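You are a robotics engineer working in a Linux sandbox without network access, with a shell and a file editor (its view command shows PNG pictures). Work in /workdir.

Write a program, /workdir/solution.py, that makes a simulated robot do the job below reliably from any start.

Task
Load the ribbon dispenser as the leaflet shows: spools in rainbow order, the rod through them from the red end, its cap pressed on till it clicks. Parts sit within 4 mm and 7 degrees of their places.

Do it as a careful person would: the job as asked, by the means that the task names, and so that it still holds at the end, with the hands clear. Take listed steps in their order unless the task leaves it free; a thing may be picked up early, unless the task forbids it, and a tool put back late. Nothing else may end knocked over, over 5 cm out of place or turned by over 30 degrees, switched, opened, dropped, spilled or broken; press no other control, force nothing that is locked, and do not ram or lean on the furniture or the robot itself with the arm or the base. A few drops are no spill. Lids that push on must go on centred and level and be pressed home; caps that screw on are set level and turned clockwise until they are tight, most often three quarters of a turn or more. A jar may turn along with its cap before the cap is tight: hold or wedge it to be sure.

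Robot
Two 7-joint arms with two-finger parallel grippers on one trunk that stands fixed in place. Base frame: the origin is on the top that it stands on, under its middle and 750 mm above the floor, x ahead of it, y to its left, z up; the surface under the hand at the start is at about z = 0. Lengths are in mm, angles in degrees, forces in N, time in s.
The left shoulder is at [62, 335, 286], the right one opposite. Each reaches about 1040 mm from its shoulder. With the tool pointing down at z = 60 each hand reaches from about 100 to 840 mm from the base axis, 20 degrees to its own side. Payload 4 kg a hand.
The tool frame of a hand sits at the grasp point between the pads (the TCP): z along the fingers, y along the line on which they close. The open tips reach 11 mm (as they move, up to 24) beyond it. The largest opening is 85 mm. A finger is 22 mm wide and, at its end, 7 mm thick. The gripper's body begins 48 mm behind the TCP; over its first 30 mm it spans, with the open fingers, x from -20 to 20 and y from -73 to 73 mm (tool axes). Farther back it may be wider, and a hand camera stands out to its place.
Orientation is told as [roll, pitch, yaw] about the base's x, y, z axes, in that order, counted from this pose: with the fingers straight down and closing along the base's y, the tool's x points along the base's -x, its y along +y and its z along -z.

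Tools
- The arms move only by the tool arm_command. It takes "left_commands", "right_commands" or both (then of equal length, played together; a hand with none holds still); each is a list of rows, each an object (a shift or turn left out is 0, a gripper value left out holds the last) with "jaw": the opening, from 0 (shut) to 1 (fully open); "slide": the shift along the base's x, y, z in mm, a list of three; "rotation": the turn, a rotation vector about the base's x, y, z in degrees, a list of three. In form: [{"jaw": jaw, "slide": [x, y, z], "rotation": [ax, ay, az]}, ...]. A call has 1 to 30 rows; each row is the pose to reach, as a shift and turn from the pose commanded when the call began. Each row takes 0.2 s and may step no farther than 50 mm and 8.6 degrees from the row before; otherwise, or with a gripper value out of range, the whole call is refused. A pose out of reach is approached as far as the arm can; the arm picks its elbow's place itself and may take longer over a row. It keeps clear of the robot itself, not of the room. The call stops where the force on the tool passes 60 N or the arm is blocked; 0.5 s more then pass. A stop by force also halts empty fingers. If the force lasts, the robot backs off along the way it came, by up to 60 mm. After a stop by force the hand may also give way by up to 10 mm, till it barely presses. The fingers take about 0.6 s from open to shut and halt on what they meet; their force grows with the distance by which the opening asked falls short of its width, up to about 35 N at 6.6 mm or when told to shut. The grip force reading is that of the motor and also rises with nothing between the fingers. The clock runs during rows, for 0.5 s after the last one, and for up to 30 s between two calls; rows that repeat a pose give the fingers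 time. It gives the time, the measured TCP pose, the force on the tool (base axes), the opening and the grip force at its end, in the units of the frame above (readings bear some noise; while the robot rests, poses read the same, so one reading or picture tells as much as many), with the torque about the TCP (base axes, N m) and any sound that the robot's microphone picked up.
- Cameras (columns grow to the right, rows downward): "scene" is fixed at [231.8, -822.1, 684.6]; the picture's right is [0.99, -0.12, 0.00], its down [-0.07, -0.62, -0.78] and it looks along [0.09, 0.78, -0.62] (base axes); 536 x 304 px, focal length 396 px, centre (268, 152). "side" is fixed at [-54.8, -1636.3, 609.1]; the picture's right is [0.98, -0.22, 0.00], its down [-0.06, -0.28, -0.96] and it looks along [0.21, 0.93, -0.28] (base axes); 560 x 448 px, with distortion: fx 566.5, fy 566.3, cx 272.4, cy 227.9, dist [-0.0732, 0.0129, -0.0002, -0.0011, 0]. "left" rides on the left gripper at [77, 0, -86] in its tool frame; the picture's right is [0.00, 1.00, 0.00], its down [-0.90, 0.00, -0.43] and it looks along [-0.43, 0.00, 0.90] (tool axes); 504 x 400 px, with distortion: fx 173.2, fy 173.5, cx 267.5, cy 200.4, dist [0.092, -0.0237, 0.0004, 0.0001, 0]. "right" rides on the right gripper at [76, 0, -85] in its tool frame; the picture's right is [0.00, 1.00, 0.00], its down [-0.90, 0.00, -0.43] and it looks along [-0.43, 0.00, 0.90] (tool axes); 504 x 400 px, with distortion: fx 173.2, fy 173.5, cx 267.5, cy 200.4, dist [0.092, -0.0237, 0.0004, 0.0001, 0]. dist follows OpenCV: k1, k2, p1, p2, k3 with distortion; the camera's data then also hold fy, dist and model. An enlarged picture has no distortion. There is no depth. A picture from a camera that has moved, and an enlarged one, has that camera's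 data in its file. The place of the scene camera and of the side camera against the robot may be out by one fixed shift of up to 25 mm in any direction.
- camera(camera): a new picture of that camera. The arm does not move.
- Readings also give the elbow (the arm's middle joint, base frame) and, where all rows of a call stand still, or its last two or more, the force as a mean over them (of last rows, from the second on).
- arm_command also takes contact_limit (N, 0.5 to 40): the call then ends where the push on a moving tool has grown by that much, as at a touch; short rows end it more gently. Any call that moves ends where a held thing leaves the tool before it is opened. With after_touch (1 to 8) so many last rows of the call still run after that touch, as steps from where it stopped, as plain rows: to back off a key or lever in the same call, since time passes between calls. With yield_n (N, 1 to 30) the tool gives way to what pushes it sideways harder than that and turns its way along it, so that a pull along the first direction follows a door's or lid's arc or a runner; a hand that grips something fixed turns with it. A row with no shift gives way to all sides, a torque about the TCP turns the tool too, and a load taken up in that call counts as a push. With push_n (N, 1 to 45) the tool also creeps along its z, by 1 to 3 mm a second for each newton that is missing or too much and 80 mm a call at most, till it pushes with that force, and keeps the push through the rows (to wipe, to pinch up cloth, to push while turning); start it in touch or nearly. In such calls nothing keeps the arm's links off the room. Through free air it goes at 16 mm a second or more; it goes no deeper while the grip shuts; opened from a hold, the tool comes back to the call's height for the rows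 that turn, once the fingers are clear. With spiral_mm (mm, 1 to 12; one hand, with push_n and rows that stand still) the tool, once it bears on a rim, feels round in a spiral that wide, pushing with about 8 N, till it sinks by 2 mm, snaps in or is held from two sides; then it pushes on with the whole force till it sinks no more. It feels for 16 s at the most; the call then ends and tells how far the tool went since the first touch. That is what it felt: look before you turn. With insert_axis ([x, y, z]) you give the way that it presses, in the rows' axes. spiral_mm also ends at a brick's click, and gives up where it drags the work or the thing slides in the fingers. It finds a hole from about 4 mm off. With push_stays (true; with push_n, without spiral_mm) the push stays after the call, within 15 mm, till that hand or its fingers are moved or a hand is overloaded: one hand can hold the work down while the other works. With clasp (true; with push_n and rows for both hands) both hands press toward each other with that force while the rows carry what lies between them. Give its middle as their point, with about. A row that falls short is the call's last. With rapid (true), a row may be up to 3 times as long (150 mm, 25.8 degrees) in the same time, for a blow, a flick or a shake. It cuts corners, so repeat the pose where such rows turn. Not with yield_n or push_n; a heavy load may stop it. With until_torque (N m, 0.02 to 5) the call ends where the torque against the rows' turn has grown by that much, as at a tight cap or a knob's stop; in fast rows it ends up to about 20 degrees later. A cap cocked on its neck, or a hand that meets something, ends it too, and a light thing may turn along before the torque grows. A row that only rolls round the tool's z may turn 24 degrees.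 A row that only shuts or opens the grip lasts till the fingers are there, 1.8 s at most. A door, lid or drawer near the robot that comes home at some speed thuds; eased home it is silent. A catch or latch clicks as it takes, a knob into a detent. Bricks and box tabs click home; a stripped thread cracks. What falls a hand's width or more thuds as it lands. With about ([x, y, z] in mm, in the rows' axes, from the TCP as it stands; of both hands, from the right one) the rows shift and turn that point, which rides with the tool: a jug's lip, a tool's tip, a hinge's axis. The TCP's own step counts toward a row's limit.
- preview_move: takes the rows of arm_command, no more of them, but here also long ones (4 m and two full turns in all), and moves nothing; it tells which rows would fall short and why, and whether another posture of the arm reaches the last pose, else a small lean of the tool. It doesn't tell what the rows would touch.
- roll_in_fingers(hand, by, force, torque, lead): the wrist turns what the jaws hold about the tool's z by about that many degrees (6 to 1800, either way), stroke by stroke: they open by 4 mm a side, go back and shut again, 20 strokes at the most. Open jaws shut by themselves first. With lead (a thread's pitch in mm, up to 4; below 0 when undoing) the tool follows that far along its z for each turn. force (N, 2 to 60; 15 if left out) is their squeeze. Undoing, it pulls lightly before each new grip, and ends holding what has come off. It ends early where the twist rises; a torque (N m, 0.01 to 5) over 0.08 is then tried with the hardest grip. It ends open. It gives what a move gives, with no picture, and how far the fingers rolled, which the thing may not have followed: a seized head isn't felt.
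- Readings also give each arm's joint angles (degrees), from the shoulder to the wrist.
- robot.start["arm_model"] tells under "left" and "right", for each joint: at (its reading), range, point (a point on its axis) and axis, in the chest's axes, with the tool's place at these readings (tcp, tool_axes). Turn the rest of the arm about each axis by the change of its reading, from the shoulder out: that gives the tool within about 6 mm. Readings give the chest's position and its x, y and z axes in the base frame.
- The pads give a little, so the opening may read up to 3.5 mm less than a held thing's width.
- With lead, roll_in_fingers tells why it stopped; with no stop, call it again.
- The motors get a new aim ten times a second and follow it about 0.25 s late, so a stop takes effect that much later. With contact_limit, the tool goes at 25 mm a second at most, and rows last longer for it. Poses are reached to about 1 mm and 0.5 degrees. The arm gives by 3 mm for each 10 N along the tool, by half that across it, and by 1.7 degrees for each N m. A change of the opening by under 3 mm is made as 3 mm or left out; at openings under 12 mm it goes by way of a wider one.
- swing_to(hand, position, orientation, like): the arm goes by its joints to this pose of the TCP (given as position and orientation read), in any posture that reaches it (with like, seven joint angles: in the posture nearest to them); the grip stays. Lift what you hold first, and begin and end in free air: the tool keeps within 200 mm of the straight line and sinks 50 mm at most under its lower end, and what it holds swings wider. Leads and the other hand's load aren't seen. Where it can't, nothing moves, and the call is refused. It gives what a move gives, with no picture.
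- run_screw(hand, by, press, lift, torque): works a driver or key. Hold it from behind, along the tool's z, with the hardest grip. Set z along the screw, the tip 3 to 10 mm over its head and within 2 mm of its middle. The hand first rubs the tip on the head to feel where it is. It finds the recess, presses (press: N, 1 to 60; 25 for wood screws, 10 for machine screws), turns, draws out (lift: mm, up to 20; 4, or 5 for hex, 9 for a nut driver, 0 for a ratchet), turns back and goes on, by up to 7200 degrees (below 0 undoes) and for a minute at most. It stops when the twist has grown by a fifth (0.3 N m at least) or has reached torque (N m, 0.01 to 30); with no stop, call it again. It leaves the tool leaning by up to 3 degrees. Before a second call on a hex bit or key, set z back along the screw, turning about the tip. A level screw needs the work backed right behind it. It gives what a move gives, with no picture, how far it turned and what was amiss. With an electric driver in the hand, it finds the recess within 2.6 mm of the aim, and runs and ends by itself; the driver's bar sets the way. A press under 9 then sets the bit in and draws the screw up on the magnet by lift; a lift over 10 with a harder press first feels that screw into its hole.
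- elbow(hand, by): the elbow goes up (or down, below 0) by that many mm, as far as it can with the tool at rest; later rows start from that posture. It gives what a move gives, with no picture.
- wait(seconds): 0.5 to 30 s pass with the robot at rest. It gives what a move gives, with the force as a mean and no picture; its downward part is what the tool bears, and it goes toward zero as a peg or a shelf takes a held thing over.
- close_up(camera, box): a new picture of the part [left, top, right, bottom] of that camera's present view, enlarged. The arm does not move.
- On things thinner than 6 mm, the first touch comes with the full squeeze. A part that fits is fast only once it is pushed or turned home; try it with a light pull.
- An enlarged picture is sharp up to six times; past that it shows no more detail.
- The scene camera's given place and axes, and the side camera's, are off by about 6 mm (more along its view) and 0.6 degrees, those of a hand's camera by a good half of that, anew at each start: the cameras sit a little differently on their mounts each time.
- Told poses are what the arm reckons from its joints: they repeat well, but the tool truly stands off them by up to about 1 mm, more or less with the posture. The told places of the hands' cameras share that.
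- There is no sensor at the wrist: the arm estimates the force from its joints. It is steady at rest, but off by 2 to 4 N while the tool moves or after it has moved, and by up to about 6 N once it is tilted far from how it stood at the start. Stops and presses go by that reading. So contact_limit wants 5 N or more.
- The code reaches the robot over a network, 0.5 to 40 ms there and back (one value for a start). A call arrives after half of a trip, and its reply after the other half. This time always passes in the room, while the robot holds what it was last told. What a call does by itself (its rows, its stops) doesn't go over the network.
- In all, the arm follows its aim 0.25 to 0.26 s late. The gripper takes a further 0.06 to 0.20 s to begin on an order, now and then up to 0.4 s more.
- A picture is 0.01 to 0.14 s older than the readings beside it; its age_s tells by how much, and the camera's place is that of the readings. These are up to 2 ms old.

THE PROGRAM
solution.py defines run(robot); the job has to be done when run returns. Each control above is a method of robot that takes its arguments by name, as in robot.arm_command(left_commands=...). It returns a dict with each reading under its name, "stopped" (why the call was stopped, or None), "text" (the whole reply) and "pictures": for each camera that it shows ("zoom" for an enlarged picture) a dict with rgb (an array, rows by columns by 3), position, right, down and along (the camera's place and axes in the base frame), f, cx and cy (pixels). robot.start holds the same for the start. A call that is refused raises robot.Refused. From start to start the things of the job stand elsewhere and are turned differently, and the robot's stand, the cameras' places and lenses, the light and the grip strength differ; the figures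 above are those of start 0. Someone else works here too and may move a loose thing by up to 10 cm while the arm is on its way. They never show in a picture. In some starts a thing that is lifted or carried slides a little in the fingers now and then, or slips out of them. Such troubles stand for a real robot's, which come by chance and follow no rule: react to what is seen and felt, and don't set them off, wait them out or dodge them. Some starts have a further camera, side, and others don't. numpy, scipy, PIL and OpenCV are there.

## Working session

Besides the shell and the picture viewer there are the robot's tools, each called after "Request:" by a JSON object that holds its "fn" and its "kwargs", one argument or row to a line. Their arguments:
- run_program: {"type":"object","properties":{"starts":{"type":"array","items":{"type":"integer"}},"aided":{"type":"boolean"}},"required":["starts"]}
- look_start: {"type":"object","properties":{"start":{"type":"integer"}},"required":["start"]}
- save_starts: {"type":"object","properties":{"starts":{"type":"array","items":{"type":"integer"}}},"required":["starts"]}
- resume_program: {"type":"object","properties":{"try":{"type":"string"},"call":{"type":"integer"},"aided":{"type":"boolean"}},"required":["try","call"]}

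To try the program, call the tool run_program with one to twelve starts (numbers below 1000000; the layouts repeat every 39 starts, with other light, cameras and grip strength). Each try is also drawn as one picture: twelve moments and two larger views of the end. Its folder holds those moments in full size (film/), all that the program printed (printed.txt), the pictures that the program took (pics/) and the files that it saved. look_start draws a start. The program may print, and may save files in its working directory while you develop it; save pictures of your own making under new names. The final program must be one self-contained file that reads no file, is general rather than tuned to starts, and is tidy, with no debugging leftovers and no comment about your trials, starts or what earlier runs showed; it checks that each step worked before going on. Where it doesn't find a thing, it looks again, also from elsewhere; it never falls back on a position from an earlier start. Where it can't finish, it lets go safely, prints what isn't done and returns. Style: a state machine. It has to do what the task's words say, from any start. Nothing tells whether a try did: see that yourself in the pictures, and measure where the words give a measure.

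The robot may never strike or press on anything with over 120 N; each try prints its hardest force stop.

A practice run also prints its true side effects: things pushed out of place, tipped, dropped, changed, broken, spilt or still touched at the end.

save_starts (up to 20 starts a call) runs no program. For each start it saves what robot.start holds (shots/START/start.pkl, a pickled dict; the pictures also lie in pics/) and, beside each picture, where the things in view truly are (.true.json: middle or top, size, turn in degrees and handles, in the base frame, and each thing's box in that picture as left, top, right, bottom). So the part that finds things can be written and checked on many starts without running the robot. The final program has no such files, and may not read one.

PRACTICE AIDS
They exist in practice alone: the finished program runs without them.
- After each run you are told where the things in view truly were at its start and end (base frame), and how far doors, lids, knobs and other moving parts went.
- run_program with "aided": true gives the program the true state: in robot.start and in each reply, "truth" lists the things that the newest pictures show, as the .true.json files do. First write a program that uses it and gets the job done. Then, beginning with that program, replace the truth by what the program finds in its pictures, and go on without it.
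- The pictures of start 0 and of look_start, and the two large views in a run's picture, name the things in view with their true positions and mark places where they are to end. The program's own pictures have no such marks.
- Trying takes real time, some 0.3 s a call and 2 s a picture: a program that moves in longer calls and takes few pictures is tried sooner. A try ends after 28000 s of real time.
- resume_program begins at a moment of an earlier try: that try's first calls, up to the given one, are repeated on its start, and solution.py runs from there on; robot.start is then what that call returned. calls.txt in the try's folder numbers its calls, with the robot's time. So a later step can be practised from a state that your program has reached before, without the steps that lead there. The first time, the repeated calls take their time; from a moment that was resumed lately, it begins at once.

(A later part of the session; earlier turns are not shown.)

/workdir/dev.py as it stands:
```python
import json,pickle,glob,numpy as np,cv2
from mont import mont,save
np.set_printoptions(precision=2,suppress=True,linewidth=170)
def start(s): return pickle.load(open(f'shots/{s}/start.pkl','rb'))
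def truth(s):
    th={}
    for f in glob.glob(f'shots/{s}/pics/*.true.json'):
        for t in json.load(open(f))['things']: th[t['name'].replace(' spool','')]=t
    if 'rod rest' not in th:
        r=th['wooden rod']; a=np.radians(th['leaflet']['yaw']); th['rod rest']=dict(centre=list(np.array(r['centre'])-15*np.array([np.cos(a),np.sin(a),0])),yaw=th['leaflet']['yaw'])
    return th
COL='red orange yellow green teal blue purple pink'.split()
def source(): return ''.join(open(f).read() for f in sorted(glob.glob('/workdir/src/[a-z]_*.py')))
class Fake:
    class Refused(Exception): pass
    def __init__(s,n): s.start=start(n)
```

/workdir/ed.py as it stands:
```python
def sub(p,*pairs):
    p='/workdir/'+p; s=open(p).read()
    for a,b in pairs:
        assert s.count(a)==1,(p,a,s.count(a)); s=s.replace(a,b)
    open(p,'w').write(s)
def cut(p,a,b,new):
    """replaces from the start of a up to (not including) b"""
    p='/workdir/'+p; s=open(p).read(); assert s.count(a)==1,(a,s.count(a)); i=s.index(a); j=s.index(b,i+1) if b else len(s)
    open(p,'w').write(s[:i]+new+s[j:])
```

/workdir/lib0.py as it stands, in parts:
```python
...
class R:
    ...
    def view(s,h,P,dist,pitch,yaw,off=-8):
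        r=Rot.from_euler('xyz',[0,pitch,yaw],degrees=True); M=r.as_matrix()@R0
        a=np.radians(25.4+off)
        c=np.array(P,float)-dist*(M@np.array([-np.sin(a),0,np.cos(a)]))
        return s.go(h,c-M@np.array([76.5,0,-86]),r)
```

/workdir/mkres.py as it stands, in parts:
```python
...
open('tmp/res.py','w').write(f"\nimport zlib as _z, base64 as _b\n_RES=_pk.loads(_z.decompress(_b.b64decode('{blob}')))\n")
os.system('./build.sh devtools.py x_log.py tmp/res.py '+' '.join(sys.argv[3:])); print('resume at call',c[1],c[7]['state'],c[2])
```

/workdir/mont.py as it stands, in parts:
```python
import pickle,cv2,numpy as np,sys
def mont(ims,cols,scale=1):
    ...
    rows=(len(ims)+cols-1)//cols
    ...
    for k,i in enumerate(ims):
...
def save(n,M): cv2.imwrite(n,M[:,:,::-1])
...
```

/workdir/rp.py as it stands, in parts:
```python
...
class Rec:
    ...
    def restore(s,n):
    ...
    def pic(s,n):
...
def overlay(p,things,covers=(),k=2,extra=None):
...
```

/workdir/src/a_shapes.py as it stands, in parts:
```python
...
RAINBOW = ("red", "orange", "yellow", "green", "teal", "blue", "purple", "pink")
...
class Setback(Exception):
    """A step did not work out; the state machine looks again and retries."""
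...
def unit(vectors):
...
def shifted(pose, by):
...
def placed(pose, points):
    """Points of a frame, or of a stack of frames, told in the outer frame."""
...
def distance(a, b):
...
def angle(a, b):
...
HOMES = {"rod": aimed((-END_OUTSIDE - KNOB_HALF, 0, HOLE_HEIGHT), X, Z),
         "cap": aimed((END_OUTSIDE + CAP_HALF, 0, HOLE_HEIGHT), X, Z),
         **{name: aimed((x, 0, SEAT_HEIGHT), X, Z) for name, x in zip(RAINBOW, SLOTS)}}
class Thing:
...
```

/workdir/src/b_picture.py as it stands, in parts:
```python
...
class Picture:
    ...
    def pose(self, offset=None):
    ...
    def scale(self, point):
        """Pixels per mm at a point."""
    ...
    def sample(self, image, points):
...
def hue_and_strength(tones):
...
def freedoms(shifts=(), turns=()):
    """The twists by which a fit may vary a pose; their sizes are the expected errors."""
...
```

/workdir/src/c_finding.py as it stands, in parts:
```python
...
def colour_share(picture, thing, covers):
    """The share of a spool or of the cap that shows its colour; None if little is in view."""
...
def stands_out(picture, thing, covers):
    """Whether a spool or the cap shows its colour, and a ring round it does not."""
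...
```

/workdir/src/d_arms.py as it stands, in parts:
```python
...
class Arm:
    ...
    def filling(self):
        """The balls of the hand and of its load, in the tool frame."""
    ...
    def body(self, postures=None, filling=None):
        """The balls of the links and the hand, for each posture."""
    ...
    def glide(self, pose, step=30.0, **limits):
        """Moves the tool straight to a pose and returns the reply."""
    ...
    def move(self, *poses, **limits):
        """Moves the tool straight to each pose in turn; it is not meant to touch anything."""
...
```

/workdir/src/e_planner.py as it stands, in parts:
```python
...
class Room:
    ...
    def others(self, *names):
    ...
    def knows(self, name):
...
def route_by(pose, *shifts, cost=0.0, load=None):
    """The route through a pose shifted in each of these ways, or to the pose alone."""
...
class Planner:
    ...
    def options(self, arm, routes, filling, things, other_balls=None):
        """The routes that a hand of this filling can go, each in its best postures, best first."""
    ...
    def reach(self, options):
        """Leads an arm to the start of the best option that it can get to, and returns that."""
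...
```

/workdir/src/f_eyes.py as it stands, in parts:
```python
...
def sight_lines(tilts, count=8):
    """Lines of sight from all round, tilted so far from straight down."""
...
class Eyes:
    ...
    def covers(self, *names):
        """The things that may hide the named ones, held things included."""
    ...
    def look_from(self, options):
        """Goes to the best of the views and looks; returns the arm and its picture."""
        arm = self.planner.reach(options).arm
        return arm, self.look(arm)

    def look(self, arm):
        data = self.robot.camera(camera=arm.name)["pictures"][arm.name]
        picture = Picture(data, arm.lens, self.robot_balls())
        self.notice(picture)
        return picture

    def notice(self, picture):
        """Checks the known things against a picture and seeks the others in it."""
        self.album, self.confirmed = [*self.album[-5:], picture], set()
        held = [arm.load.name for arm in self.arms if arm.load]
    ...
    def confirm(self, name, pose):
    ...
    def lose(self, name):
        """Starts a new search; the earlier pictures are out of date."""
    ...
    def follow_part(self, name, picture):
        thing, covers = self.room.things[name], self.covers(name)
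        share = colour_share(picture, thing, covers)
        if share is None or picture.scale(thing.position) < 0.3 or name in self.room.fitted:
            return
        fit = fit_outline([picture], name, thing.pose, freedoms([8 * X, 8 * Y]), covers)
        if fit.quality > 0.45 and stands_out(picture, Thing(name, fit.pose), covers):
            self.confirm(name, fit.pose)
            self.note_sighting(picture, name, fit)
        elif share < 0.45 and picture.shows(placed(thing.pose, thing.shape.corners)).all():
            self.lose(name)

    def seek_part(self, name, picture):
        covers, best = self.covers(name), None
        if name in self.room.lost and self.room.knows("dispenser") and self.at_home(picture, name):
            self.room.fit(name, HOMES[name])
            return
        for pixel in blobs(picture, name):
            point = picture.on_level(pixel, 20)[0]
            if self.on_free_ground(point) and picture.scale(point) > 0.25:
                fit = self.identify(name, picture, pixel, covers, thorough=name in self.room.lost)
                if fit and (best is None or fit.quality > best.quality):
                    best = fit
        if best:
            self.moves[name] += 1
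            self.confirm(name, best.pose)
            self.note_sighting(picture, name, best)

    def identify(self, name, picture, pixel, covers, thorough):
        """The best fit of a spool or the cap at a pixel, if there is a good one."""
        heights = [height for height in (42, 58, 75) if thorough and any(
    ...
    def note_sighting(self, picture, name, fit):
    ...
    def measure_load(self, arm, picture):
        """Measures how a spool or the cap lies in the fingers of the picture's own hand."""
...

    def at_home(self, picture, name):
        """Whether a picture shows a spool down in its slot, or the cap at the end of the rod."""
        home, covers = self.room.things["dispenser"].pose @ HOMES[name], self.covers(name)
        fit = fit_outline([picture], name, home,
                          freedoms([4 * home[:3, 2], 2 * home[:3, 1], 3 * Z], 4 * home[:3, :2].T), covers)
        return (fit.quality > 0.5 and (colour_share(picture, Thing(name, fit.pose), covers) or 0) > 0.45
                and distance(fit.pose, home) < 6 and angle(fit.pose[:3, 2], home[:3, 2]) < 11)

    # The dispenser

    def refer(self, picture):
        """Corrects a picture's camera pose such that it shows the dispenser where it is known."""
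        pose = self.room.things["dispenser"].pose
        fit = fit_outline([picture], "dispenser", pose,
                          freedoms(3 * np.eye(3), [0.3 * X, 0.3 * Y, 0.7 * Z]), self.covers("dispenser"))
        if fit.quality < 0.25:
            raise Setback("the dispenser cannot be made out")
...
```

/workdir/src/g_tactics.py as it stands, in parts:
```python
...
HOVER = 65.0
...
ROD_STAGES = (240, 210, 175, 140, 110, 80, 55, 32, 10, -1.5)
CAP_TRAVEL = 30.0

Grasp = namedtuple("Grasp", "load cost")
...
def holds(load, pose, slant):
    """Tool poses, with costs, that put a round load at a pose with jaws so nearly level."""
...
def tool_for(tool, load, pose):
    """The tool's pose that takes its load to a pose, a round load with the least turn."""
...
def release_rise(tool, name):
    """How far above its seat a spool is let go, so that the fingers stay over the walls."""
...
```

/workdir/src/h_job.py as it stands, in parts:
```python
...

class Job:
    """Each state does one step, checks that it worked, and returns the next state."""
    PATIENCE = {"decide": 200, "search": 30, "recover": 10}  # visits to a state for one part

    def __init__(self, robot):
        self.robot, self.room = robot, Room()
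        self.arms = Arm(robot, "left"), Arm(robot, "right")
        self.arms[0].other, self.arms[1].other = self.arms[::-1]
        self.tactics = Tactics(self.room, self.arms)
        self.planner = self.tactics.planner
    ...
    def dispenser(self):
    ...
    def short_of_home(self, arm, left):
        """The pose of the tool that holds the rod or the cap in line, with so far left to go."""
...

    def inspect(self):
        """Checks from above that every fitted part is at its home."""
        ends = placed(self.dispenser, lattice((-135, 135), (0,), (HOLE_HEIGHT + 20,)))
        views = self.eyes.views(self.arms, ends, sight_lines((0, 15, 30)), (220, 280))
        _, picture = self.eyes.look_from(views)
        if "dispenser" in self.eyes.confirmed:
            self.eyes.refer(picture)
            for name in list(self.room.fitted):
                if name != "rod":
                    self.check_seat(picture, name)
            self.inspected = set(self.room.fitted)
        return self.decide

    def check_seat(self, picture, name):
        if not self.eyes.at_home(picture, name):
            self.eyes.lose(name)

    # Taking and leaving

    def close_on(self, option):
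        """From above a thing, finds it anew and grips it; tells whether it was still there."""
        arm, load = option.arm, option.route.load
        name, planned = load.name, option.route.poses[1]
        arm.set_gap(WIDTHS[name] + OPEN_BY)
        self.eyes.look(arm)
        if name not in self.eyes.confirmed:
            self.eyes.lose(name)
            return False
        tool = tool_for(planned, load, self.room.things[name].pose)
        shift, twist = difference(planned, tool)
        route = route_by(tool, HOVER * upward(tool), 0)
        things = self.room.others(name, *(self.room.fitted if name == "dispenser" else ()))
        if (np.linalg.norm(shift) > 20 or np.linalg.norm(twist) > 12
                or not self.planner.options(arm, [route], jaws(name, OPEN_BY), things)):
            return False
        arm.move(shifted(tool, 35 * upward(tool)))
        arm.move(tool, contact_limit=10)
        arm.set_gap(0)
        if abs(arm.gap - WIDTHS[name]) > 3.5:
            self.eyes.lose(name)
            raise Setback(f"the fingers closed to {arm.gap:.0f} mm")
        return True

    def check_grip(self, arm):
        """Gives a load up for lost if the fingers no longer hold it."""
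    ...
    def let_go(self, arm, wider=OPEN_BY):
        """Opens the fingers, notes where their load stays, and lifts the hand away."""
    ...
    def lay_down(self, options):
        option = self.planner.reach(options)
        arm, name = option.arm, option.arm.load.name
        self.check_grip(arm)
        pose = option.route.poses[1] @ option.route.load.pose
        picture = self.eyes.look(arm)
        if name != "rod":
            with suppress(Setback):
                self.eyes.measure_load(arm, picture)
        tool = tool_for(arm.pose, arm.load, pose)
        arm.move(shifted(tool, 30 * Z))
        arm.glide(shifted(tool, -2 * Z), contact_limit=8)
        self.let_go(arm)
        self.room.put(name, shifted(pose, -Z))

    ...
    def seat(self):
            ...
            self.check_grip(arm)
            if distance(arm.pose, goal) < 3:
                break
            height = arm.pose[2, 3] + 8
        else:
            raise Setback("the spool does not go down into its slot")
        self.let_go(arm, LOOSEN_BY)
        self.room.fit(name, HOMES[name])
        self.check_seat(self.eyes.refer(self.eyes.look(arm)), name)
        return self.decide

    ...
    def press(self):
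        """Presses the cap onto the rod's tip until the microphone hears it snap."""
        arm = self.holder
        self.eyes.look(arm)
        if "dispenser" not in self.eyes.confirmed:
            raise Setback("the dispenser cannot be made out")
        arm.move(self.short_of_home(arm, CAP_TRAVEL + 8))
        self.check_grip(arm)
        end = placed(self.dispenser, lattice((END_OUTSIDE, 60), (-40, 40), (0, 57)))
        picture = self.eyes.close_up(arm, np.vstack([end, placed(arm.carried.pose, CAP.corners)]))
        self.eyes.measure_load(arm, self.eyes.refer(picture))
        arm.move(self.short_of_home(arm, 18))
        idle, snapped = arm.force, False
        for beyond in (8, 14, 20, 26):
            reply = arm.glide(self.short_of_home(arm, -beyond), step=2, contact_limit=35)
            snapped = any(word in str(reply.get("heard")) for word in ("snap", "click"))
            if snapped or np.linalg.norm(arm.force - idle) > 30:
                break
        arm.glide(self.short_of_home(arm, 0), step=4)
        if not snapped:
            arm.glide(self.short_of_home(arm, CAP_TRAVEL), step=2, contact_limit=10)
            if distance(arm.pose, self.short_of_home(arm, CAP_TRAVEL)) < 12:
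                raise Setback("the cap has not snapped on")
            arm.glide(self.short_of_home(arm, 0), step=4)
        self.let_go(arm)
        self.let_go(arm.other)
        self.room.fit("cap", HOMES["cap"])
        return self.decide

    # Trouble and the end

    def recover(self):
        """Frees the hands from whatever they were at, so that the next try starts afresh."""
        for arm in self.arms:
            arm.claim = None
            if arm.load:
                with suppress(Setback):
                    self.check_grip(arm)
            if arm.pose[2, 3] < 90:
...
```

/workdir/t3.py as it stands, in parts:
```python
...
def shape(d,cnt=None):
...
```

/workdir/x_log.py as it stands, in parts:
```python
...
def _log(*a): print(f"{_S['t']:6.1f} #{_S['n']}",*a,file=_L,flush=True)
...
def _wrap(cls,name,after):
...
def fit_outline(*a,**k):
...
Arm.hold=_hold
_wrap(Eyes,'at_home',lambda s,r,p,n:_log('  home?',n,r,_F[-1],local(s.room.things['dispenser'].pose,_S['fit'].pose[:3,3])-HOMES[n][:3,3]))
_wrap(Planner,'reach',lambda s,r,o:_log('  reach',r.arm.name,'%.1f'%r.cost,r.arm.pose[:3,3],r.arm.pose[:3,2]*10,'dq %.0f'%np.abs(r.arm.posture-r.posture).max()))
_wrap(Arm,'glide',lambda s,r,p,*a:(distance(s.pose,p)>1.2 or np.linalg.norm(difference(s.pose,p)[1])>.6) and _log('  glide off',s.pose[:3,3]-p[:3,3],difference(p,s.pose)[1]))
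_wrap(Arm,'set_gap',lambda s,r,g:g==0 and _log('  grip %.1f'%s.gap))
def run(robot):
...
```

Request:
{"fn": "run_program", "kwargs": {
  "starts": [0,34,20,5],
  "aided": true
}}

```text
start 0: the program ran to its end; ended at 393 s after 243 calls; force stops 0; side effects: none; picture: runs/013_start0/film.png
truly, at the start (base frame, mm): ribbon dispenser middle [332.0, -74.0, 29.0], turned -78.0 degrees; red spool middle [180.0, -294.0, 11.0], turned 172.0 degrees; orange spool middle [266.0, 184.0, 11.0], turned -171.0 degrees; yellow spool middle [156.0, -207.0, 11.0], turned 126.0 degrees; green spool middle [128.0, 25.0, 11.0], turned 19.0 degrees; teal spool middle [414.0, 193.0, 11.0], turned 48.0 degrees; blue spool middle [358.0, -367.0, 11.0], turned 161.0 degrees; purple spool middle [287.0, 341.0, 11.0], turned -46.0 degrees; pink spool middle [439.0, -328.0, 11.0], turned 64.0 degrees; wooden rod middle [445.0, -50.0, 28.0], turned -168.0 degrees; end cap middle [446.0, -232.0, 13.0], turned 15.0 degrees; leaflet middle [639.0, -9.0, 133.0], turned -78.0 degrees; rod rest middle [442.0, -35.0, 15.0], turned -78.0 degrees; flameless candle middle [501.0, -709.0, 32.0], turned -79.0 degrees
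truly, at the end (base frame, mm): ribbon dispenser middle [336.0, -72.0, 29.0], turned -77.0 degrees; red spool middle [315.0, 21.0, 40.0], turned -167.0 degrees; orange spool middle [321.0, -6.0, 39.0], turned -167.0 degrees; yellow spool middle [327.0, -33.0, 39.0], turned -167.0 degrees; green spool middle [333.0, -59.0, 39.0], turned -167.0 degrees; teal spool middle [339.0, -86.0, 39.0], turned 13.0 degrees; blue spool middle [345.0, -113.0, 39.0], turned 13.0 degrees; purple spool middle [351.0, -139.0, 39.0], turned -167.0 degrees; pink spool middle [357.0, -166.0, 39.0], turned 13.0 degrees; wooden rod middle [334.0, -67.0, 39.0], turned -167.0 degrees; end cap middle [364.0, -203.0, 39.0], turned 13.0 degrees; rod rest middle [442.0, -35.0, 15.0], turned -78.0 degrees; leaflet middle [639.0, -9.0, 133.0], turned -78.0 degrees
Done: the spools are in rainbow order, the rod is through them and its cap is on.
t=393 calls=239 wall=328

start 34: the program ran to its end; ended at 461 s after 264 calls; force stops 0; side effects: none; picture: runs/013_start34/film.png
truly, at the start (base frame, mm): ribbon dispenser middle [187.0, -188.0, 29.0], turned -135.0 degrees; red spool middle [408.0, -327.0, 11.0], turned -5.0 degrees; orange spool middle [199.0, -22.0, 11.0], turned 79.0 degrees; yellow spool middle [507.0, -405.0, 11.0], turned 127.0 degrees; green spool middle [340.0, 175.0, 11.0], turned 64.0 degrees; teal spool middle [313.0, 311.0, 11.0], turned -38.0 degrees; blue spool middle [225.0, -285.0, 11.0], turned -107.0 degrees; purple spool middle [218.0, 182.0, 11.0], turned 56.0 degrees; pink spool middle [315.0, -223.0, 11.0], turned 139.0 degrees; wooden rod middle [432.0, -93.0, 28.0], turned -171.0 degrees; end cap middle [209.0, -391.0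, 13.0], turned -28.0 degrees; rod rest middle [429.0, -78.0, 15.0], turned -81.0 degrees; leaflet middle [627.0, -60.0, 133.0], turned -81.0 degrees; flameless candle middle [501.0, -709.0, 32.0], turned -79.0 degrees
truly, at the end (base frame, mm): ribbon dispenser middle [187.0, -188.0, 29.0], turned -135.0 degrees; red spool middle [255.0, -120.0, 40.0], turned -45.0 degrees; orange spool middle [236.0, -139.0, 39.0], turned -45.0 degrees; yellow spool middle [216.0, -159.0, 39.0], turned 135.0 degrees; green spool middle [196.0, -178.0, 39.0], turned -45.0 degrees; teal spool middle [177.0, -198.0, 39.0], turned -45.0 degrees; blue spool middle [158.0, -217.0, 39.0], turned 135.0 degrees; purple spool middle [138.0, -237.0, 39.0], turned -45.0 degrees; pink spool middle [313.0, 5.0, 11.0], turned -41.0 degrees; wooden rod middle [432.0, -93.0, 28.0], turned -171.0 degrees; end cap middle [209.0, -391.0, 13.0], turned -28.0 degrees; rod rest middle [429.0, -78.0, 15.0], turned -81.0 degrees; leaflet middle [627.0, -60.0, 133.0], turned -81.0 degrees; burner cap middle [287.0, 757.0, 185.0], turned -79.0 degrees; burner grate middle [170.0, 734.0, 185.0], turned -79.0 degrees
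seat (red): the left arm was stopped: stopped (left hand): the held thing left the tool; the commanded pose is now the measured one
seat (teal): the right arm was stopped: stopped (right hand): the held thing left the tool; the commanded pose is now the measured one
Not done: pink, rod, cap
t=461 calls=261 wall=386

start 20: the program ran to its end; ended at 505 s after 292 calls; force stops 0; side effects: none; picture: runs/013_start20/film.png
truly, at the start (base frame, mm): ribbon dispenser middle [501.0, 104.0, 29.0], turned -167.0 degrees; red spool middle [181.0, -107.0, 11.0], turned -163.0 degrees; orange spool middle [897.0, 27.0, 11.0], turned 23.0 degrees; yellow spool middle [88.0, 92.0, 11.0], turned 126.0 degrees; green spool middle [662.0, 200.0, 11.0], turned 129.0 degrees; teal spool middle [609.0, 363.0, 11.0], turned -145.0 degrees; blue spool middle [119.0, 254.0, 11.0], turned -115.0 degrees; purple spool middle [796.0, 189.0, 11.0], turned 8.0 degrees; pink spool middle [384.0, 220.0, 11.0], turned -133.0 degrees; wooden rod middle [528.0, -8.0, 28.0], turned 103.0 degrees; end cap middle [216.0, 233.0, 13.0], turned -26.0 degrees; leaflet middle [574.0, -201.0, 133.0], turned -167.0 degrees; rod rest middle [542.0, -4.0, 15.0], turned -167.0 degrees
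truly, at the end (base frame, mm): ribbon dispenser middle [436.0, 129.0, 29.0], turned -166.0 degrees; red spool middle [529.0, 152.0, 39.0], turned 104.0 degrees; orange spool middle [502.0, 146.0, 39.0], turned -76.0 degrees; yellow spool middle [476.0, 139.0, 39.0], turned 104.0 degrees; green spool middle [449.0, 133.0, 39.0], turned -76.0 degrees; teal spool middle [422.0, 126.0, 39.0], turned 104.0 degrees; blue spool middle [396.0, 119.0, 39.0], turned -76.0 degrees; purple spool middle [370.0, 113.0, 40.0], turned -76.0 degrees; pink spool middle [343.0, 106.0, 39.0], turned -76.0 degrees; wooden rod middle [441.0, 130.0, 39.0], turned 104.0 degrees; end cap middle [306.0, 97.0, 39.0], turned 104.0 degrees; leaflet middle [574.0, -201.0, 133.0], turned -167.0 degrees; rod rest middle [542.0, -4.0, 15.0], turned -167.0 degrees
seat (purple): the left arm was stopped: stopped (left hand): the held thing left the tool; the commanded pose is now the measured one
fetch (cap): no arm has a free way there
fetch (cap): no arm has a free way there
fetch (cap): no arm has a free way there
fetch (cap): no arm has a free way there
fetch (cap): no arm has a free way there
fetch (cap): no arm has a free way there
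fetch (cap): no arm has a free way there
Not done: cap
t=505 calls=285 wall=442

start 5: the program ran to its end; ended at 456 s after 263 calls; force stops 0; side effects: none; picture: runs/013_start5/film.png
truly, at the start (base frame, mm): ribbon dispenser middle [326.0, -16.0, 29.0], turned -78.0 degrees; red spool middle [438.0, -282.0, 11.0], turned -170.0 degrees; orange spool middle [366.0, 314.0, 11.0], turned 145.0 degrees; yellow spool middle [177.0, -225.0, 11.0], turned 154.0 degrees; green spool middle [207.0, 112.0, 11.0], turned 152.0 degrees; teal spool middle [390.0, 218.0, 11.0], turned -151.0 degrees; blue spool middle [483.0, -376.0, 11.0], turned -12.0 degrees; purple spool middle [100.0, 133.0, 11.0], turned -17.0 degrees; pink spool middle [260.0, -192.0, 11.0], turned -104.0 degrees; wooden rod middle [439.0, 9.0, 28.0], turned -168.0 degrees; end cap middle [200.0, -95.0, 13.0], turned -27.0 degrees; leaflet middle [632.0, 52.0, 133.0], turned -78.0 degrees; rod rest middle [435.0, 24.0, 15.0], turned -78.0 degrees
truly, at the end (base frame, mm): ribbon dispenser middle [331.0, -15.0, 29.0], turned -77.0 degrees; red spool middle [310.0, 79.0, 39.0], turned -167.0 degrees; orange spool middle [316.0, 52.0, 39.0], turned 13.0 degrees; yellow spool middle [322.0, 25.0, 39.0], turned -167.0 degrees; green spool middle [328.0, -1.0, 39.0], turned -167.0 degrees; teal spool middle [333.0, -27.0, 39.0], turned -167.0 degrees; blue spool middle [339.0, -55.0, 39.0], turned 13.0 degrees; purple spool middle [345.0, -81.0, 39.0], turned 13.0 degrees; pink spool middle [351.0, -108.0, 39.0], turned -167.0 degrees; wooden rod middle [329.0, -9.0, 39.0], turned -167.0 degrees; end cap middle [359.0, -145.0, 39.0], turned 13.0 degrees; rod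 rest middle [436.0, 24.0, 15.0], turned -78.0 degrees; leaflet middle [632.0, 52.0, 133.0], turned -78.0 degrees; burner cap middle [287.0, 828.0, 185.0], turned -79.0 degrees
fetch (green): no arm has a free way there
fetch (green): no arm has a free way there
fetch (green): no arm has a free way there
fetch (green): no arm has a free way there
fetch (green): no arm has a free way there
fetch (green): no arm has a free way there
fetch (green): no arm has a free way there
Not done: green
t=456 calls=261 wall=384
```

```bash
cd /workdir && N=40 ./lg 013_start34 013_start20 013_start5 | grep -v "fetch.*no arm\|SETBACK no arm"; sed -n '/STATE aim/,/STATE inspect None/p' runs/013_start0/log.txt | cut -c1-150 | grep -v "look dis\|look cap"
```

```text
== 013_start34
  37.3 #18 STATE find_label red
  41.0 #20 STATE find_label red
  45.9 #23 STATE find_label red
  74.0 #37    ! swing_to stopped (left hand): the held thing left the tool; the commanded pose  [] [array([ 0.6, -0.9, -1.5]), array([-1.2,  0.8,  0.1])]
  74.0 #37 SETBACK the left arm was stopped: stopped (left hand): the held thing left the tool; the commanded pose is now the measured one
  74.0 #37   LOSE red [('yellow', 0.95, 115), ('blue', 0.96, 48), ('cap', 0.87, 98)]
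  74.0 #37 STATE search red
  85.7 #42   home? red False ('red', 0.0, 0) [ 0.  0. -0.]
 160.0 #81   LOSE pink [('dispenser', 0.35, 308), ('blue', 0.86, 118), ('pink', 0.74, 120)]
 160.0 #81   home? pink False ('pink', 0.3, 99) [ 1.1 -0.   1.5]
 160.0 #81 STATE search yellow
 162.6 #83   home? pink False ('pink', 0.36, 96) [5.3 0.6 2.3]
 253.9 #132    ! swing_to stopped (right hand): the held thing left the tool; the commanded pose [] [array([-0.2, -1.3, -0.6]), array([-1. , -0.2,  0.3])]
 253.9 #132 SETBACK the right arm was stopped: stopped (right hand): the held thing left the tool; the commanded pose is now the measured one
 253.9 #132   LOSE teal [('dispenser', 0.82, 331), ('green', 0.9, 47), ('teal', 0.91, 115)]
 253.9 #132 STATE search teal
 261.4 #136   home? teal False ('teal', 0.0, 0) [ 0. -0. -0.]
 327.6 #170    ! arm_command stopped in row 2 (right hand): the force on the tool changed by as muc [] [array([ 0.6,  0.6, -0.1]), array([1.6, 1.9, 1.3])]
 382.4 #205   LOSE dispenser [('knob', 0.19, 40), ('pink', 0.89, 120), ('cap', 0.82, 102)]
 382.4 #205 STATE search pink
 389.7 #211   LOSE dispenser [('dispenser', 0.32, 599), ('cap', 0.85, 101), ('cap', 0.81, 102)]
 389.7 #211 STATE search pink
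 398.6 #217   LOSE dispenser [('dispenser', 0.33, 573), ('cap', 0.78, 103), ('cap', 0.81, 102)]
 398.6 #217 STATE search pink
 405.9 #223   LOSE dispenser [('dispenser', 0.31, 612), ('cap', 0.85, 103), ('cap', 0.81, 102)]
 405.9 #223 STATE search pink
 413.2 #229   LOSE dispenser [('dispenser', 0.32, 600), ('cap', 0.86, 103), ('cap', 0.8, 102)]
 413.2 #229 STATE search pink
 422.1 #235   LOSE dispenser [('dispenser', 0.32, 575), ('cap', 0.8, 103), ('cap', 0.81, 102)]
 422.1 #235 STATE search pink
 429.4 #241   LOSE dispenser [('dispenser', 0.31, 581), ('cap', 0.85, 103), ('cap', 0.81, 102)]
 429.4 #241 STATE search pink
 438.2 #247   LOSE dispenser [('dispenser', 0.32, 579), ('cap', 0.79, 103), ('cap', 0.82, 102)]
 438.2 #247 STATE search pink
 442.6 #250 STATE give_up pink
 461.4 #261 END wall 386 [array([-2.6,  0.5, -5.5, -0.5,  0. ,  0.3]), array([-0.6, -2.7, -3.9,  0. ,  0.3, -0.1])]
== 013_start20
  98.8 #45   LOSE dispenser [('dispenser', 0.15, 190), ('dispenser', 0.21, 157), ('dispenser', 0.19, 122)]
  98.8 #45   LOSE dispenser [('knob', 0.47, 44), ('green', 0.87, 114), ('teal', 0.88, 122)]
  98.8 #45 STATE search red
 104.4 #47 STATE find_label red
 108.8 #49 STATE find_label red
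 290.7 #156    ! swing_to stopped (left hand): the held thing left the tool; the commanded pose  ['heard: thud'] [array([-0.5, -1.7, -1.8]), array([-1.2,  0.6, -0.4])]
 290.7 #156 SETBACK the left arm was stopped: stopped (left hand): the held thing left the tool; the commanded pose is now the measured one
 290.7 #156   LOSE purple [('dispenser', 0.78, 330), ('blue', 0.89, 95), ('purple', 0.94, 114)]
 290.7 #156 STATE search purple
 295.3 #158   home? purple False ('purple', 0.0, 0) [ 0. -0. -0.]
 485.4 #272    ! arm_command  ['heard: snap'] [array([16.4,  4.7, -2.4]), array([-21.6,  -5.4,   2.5])]
 495.4 #281   home? cap False ('cap', 0.0, 0) [-0. -0. -0.]
 495.4 #281   LOSE cap [('purple', 0.83, 51), ('pink', 0.76, 40), ('cap', 0.0, 0)]
 495.4 #281 STATE search cap
 505.2 #285   home? cap False ('cap', 0.45, 90) [ 1.  -0.2 -0.5]
 505.2 #285 STATE give_up cap
 505.2 #285 END wall 442 [array([-0.3, -0.7, -1.3, -0.1, -0.1,  0.2]), array([-1.2, -3.5, -1.5,  0.1, -0. , -0.2])]
== 013_start5
  34.6 #18 STATE find_label red
 203.1 #105   LOSE purple [('teal', 0.96, 115), ('blue', 0.72, 123), ('purple', 0.81, 122)]
 203.1 #105   home? purple False ('purple', 0.23, 101) [2.6 0.7 1.9]
 209.7 #109 STATE search teal
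 212.0 #111   home? purple False ('purple', 0.0, 0) [-0. -0. -0.]
 440.8 #249    ! arm_command  ['heard: snap'] [array([-2.6, 19. ,  3.5]), array([  2.3, -24.9,   2.5])]
 450.4 #258   home? green False ('green', 0.45, 56) [-0.6 -0.2  1.3]
 450.4 #258   LOSE green [('orange', 0.78, 52), ('yellow', 0.69, 56), ('green', 0.45, 56)]
 450.4 #258   home? teal False ('teal', 0.47, 53) [-1.1  0.3  0.8]
 450.4 #258   LOSE teal [('yellow', 0.69, 56), ('green', 0.45, 56), ('teal', 0.47, 53)]
 450.4 #258 STATE search green
 456.1 #261   home? green False ('green', 0.5, 92) [-0.5  0.1  0.6]
 456.1 #261 STATE give_up green
 456.1 #261 END wall 384 [array([ 1.5, -0.8,  0.1,  0.2,  0.3, -0.1]), array([-2.7,  1.2, -1.9,  0.2, -0.2, -0.3])]
 299.7 #171 STATE aim rod
 304.2 #173   reach left 7.3 [254.9 340.8  98.7] [-3.2 -5.7 -7.5] dq 0
 309.4 #174   reach right -10.2 [317.5  33.2 270.5] [-1.   0.6 -9.9] dq 3
 309.4 #176   refer ('dispenser', 0.89, 213) [-0.5 -0.2 -1.2]
 314.1 #177   reach right -2.5 [344.3  -6.2 190.7] [-1.6  5.  -8.5] dq 1
 314.1 #179   refer ('dispenser', 0.95, 125) [-0.1  0.6 -1. ]
 314.1 #179   hold [('dispenser', 0.95, 125), ('rod', 0.88, 228)] [-1.5 -1.2  0.3] 0.7
 316.1 #182   refer ('dispenser', 0.95, 124) [-0.   0.8 -1.1]
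 316.1 #182   hold [('dispenser', 0.95, 124), ('rod', 0.85, 178)] [-1.1  0.   0.4] 0.3
 316.1 #182 STATE thread rod
 339.4 #205 STATE fetch cap
 344.9 #206   reach right 10.7 [ 449.6 -227.    94.8] [-5.  -5.  -7.1] dq 1
 350.5 #211   grip 24.0
 351.9 #212 STATE brace cap
 358.3 #214   reach right 7.3 [ 369.8 -250.   112.1] [-3.2  6.6 -6.8] dq 1
 362.5 #216   reach left 4.6 [326.4  65.1 116.3] [-2.6 -0.5 -9.7] dq 2
 368.1 #221   grip 23.6
 369.0 #222 STATE press cap
 370.5 #225   refer ('dispenser', 0.92, 51) [-0.2 -0.1 -0.4]
 370.5 #225   hold [('dispenser', 0.92, 51), ('cap', 0.91, 97)] [-0.9 -0.1  0.6] 0.3
 375.0 #227   glide off [ 2.9 -6.6 -0.5] [-0.4 -0.2 -0.1]
 377.1 #228    ! arm_command  ['heard: snap'] [array([-4. , 18.6,  6. ]), array([  5.4, -23.7,   3.5])]
 377.1 #228   glide off [ 3.6 -5.1 -0. ] [-0.8 -0.4 -0.5]
 378.4 #229   glide off [-2.1  6.2 -0.1] [ 0.2  0.2 -0.2]
 381.7 #232   glide off [-1.4  2.6  1.6] [0.3 0.1 0.4]
 384.9 #235 STATE inspect None
```

```bash
cd /workdir && cat > tmp/t9.py <<'EOF'
from rp import *
from mont import *
ims=[]
for run,n,name in (('013_start34',81,'pink'),('013_start5',105,'purple'),('013_start34',205,'dispenser'),('013_start20',281,'cap'),('013_start20',285,'cap'),('013_start5',258,'green')):
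    r=Rec(run); r.restore(n-1); p=r.pic(n); t=r.room.things.get(name); c=r.eyes.covers(name)
    if name!='dispenser':
        pts=placed(t.pose,t.shape.paint); tn=p.sample(p.tones,pts[-160:-120] if name!='cap' else pts[:40]); h,s=hue_and_strength(tn); print(name,colour_share(p,t,c),np.percentile(h,[10,50,90]),np.percentile(s,[10,50,90]).round(2).tolist(),np.percentile(tn[:,2],[10,50,90]))
    ims.append(overlay(p,[t],c,k=1))
save('tmp/m.png',mont(ims,3,0.85))
EOF
./py tmp/t9.py
```

```text
pink 0.38333333333333336 [ 2.7  7.9 33.2] [0.06, 0.55, 0.6] [-0.2  0.3  0.5]
purple 0.29508196721311475 [44.2 46.5 50.1] [0.49, 0.91, 1.0] [-1.  -0.7  0.1]
cap None [-36.9   8.7  16. ] [0.31, 0.36, 0.44] [0.1 0.4 0.5]
cap 0.6875 [-174.7 -171.6  -98.4] [0.15, 0.41, 0.7] [-0.9 -0.5  0. ]
green 0.8809523809523809 [-128.7 -105.3  -89.5] [0.66, 0.8, 1.07] [-0.7 -0.3  0.1]
```

View /workdir/tmp/m.png

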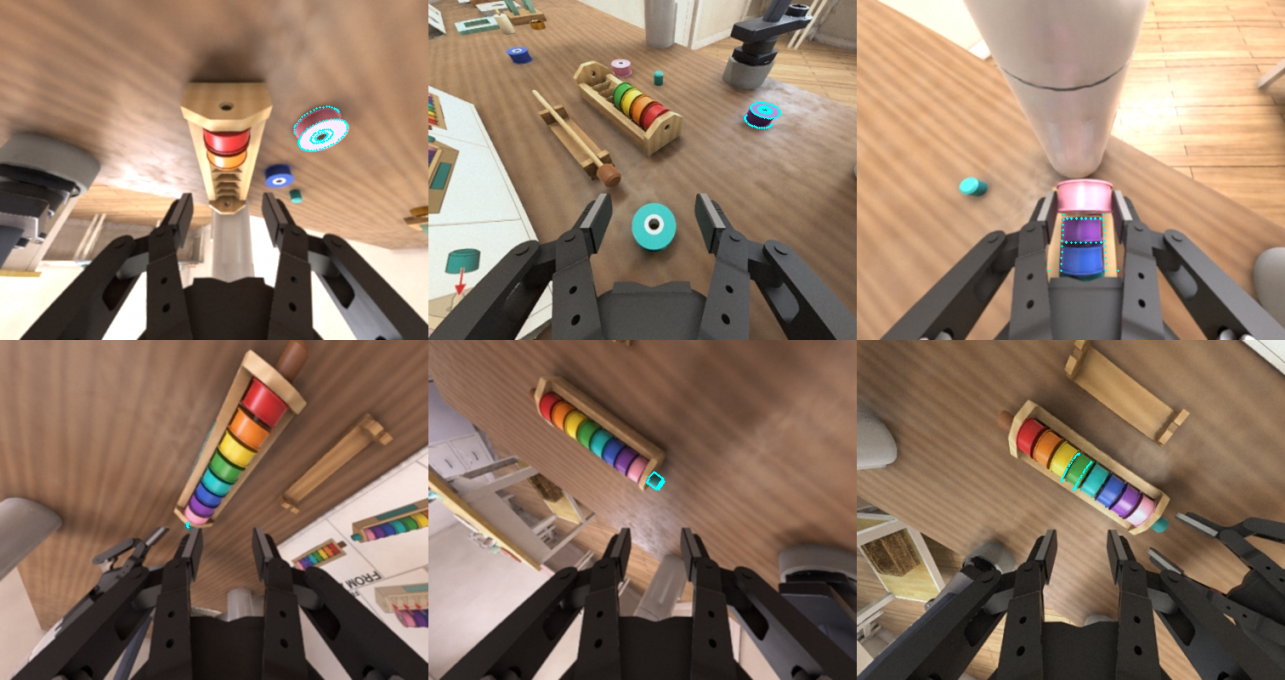

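```bash
cd /workdir && cat > tmp/e1.py <<'EOF'
from ed import *
sub('src/f_eyes.py',
('''        if fit.quality > 0.45 and stands_out(picture, Thing(name, fit.pose), covers):
            self.confirm''','''        if ((fit.quality > 0.45 and stands_out(picture, Thing(name, fit.pose), covers))
                or (fit.quality > 0.65 and share > 0.15)):
            self.confirm'''),
('''        if best:
            self.moves[name] += 1
''','''        if best:
            self.moves[name] += 1
'''),
('''            self.confirm(name, best.pose)
            self.note_sighting(picture, name, best)
''','''            self.confirm(name, best.pose)
            self.note_sighting(picture, name, best)
            if self.room.knows("dispenser") and self.near_home(name, best.pose):
                self.room.fit(name, HOMES[name])
'''))
cut('src/f_eyes.py','    def at_home(','    # The dispenser','''    def near_home(self, name, pose):
        home = self.room.things["dispenser"].pose @ HOMES[name]
        askew = angle(pose[:3, 2], home[:3, 2])
        return distance(pose, home) < 6 and min(askew, 180 - askew) < 11

    def at_home(self, picture, name):
        """Whether a spool is down in its slot, or the cap on the rod; None if it is out of view."""
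        home, covers = self.room.things["dispenser"].pose @ HOMES[name], self.covers(name)
        share = colour_share(picture, Thing(name, home), covers)
        if share is None or picture.scale(home[:3, 3]) < 0.45:
            return None
        twists = freedoms([4 * home[:3, 2], 2 * home[:3, 1], 3 * Z], 4 * home[:3, :2].T)
        fit = fit_outline([picture], name, home, twists, covers)
        if fit.count < 25:
            return None
        return bool(fit.quality > 0.33 and share > 0.4 and self.near_home(name, fit.pose))

''')
cut('src/h_job.py','    def inspect(self):','    # Taking and leaving','''    def inspect(self):
        """Checks from above that the fitted parts are at their homes."""
        unchecked = [name for name in self.room.fitted if name not in self.inspected]
        tops = np.array([self.tactics.home(name)[:3, 3] + (25 if name in RAINBOW else 13) * Z
                         for name in unchecked])
        views = self.eyes.views(self.arms, tops, sight_lines((0, 15, 30)), (200, 260),
                                [self.room.things["dispenser"]])
        _, picture = self.eyes.look_from(views)
        if "dispenser" in self.eyes.confirmed:
            self.eyes.refer(picture)
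            self.inspected |= {name for name in unchecked if name in self.eyes.confirmed
                               or (name != "rod" and self.check_home(picture, name))}
        return self.decide

    def check_home(self, picture, name):
        at_home = self.eyes.at_home(picture, name)
        if at_home is False:
            self.eyes.lose(name)
        return at_home

    def sight_dispenser(self, arm):
        """A picture that shows the dispenser, if need be with the hand drawn back a little."""
        picture = self.eyes.look(arm)
        back = 65 * unit((arm.pose @ arm.mount)[:3, 1] * (1, 1, 0)) + 30 * Z
        if "dispenser" not in self.eyes.confirmed and self.room.knows("dispenser"):
            if self.planner.options(arm, [route_by(arm.pose, 0, back)], arm.filling(),
                                    self.room.others(), arm.other.body()[0]):
                arm.move(shifted(arm.pose, back))
                picture = self.eyes.look(arm)
        if "dispenser" not in self.eyes.confirmed:
            self.eyes.lose("dispenser")
            raise Setback("the dispenser is not in sight")
        return self.eyes.refer(picture)

''')
sub('src/h_job.py',
('''        self.planner.reach(options)
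        self.check_grip(arm)
        picture = self.eyes.look(arm)
        if "dispenser" not in self.eyes.confirmed:
            self.eyes.lose("dispenser")
            return self.decide
        self.eyes.measure_load(arm, self.eyes.refer(picture))
        tool = tool_for(arm.pose, arm.load, self.tactics.home(name))
        if distance(arm.pose, shifted(tool, HOVER * Z)) > 20 or angle(arm.pose[:3, 2], tool[:3, 2]) > 10:
            return self.decide
        down, height = shifted(tool, release_rise(tool, name) * Z), arm.pose[2, 3]
''','''        above = self.planner.reach(options).route.poses[0]
        self.check_grip(arm)
        self.eyes.measure_load(arm, self.sight_dispenser(arm))
        tool = tool_for(above, arm.load, self.tactics.home(name))
        if distance(above, shifted(tool, HOVER * Z)) > 20 or angle(above[:3, 2], tool[:3, 2]) > 10:
            return self.decide
        down, height = shifted(tool, release_rise(tool, name) * Z), above[2, 3]
'''),
('''        self.check_seat(self.eyes.refer(self.eyes.look(arm)), name)
''','''        picture = self.eyes.look(arm)
        if "dispenser" in self.eyes.confirmed:
            self.check_home(self.eyes.refer(picture), name)
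'''),
('''        self.eyes.look(arm)
        if "dispenser" not in self.eyes.confirmed:
            raise Setback("the dispenser cannot be made out")
        arm.move(self.short_of_home(arm, CAP_TRAVEL + 8))
''','''        self.sight_dispenser(arm)
        before = self.short_of_home(arm, CAP_TRAVEL + 8)
        arm.move(shifted(before, 40 * Z), before)
'''))
cut('src/h_job.py','        idle, snapped = arm.force, False','        self.let_go(arm)\n        self.let_go(arm.other)','''        idle, inward, heard = arm.force, -self.dispenser[:3, 0], ""
        for push in (26, 6, 6, 5, 5, 5):
            heard += str(arm.glide(shifted(arm.pose, push * inward), step=2, contact_limit=35).get("heard"))
            if snapped(heard) or (idle - arm.force) @ inward > 34:
                break
        for _ in range(2):
            arm.glide(shifted(arm.pose, GIVE * ((arm.force - idle) @ inward) * inward), step=4)
        if not snapped(heard):
            self.draw_cap_off(arm)
''')
sub('src/h_job.py',
('''    # Trouble and the end
''','''    def draw_cap_off(self, arm):
        """Tries an unheard cap with a light pull, and starts afresh unless it holds."""
        start = arm.pose
        arm.glide(self.short_of_home(arm, CAP_TRAVEL), step=2, contact_limit=9)
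        if distance(arm.pose, start) > 16:
            raise Setback("the cap has not snapped on")
        arm.glide(start, step=4)

    # Trouble and the end
'''),
('''class Job:
''','''def snapped(heard):
    return "snap" in heard or "click" in heard


class Job:
'''),
('''        self.room.fit("cap", HOMES["cap"])
        return self.decide
''','''        self.room.fit("cap", HOMES["cap"])
        self.inspected = set()
        return self.decide
'''))
sub('src/g_tactics.py',('CAP_TRAVEL = 30.0','CAP_TRAVEL = 30.0\nGIVE = 0.7  # mm for each newton by which two arms give when they press on one another'))
sub('x_log.py',("_log('  home?',n,r,","r is not None and _log('  home?',n,r,"),("_wrap(Arm,'set_gap'","_wrap(Job,'let_go',lambda s,r,a,*x:0); _lg=Job.let_go\ndef _let(s,a,*x):\n    if s.part=='cap': _log('  let go',a.force)\n    _lg(s,a,*x)\nJob.let_go=_let\n_wrap(Arm,'set_gap'"))
EOF
./py tmp/e1.py; ./py sim.py -s 0 && ./build.sh devtools.py x_log.py
```

```text
0 t=97 cpu=6 [left 90] [right 135] | 
2401 solution.py
```

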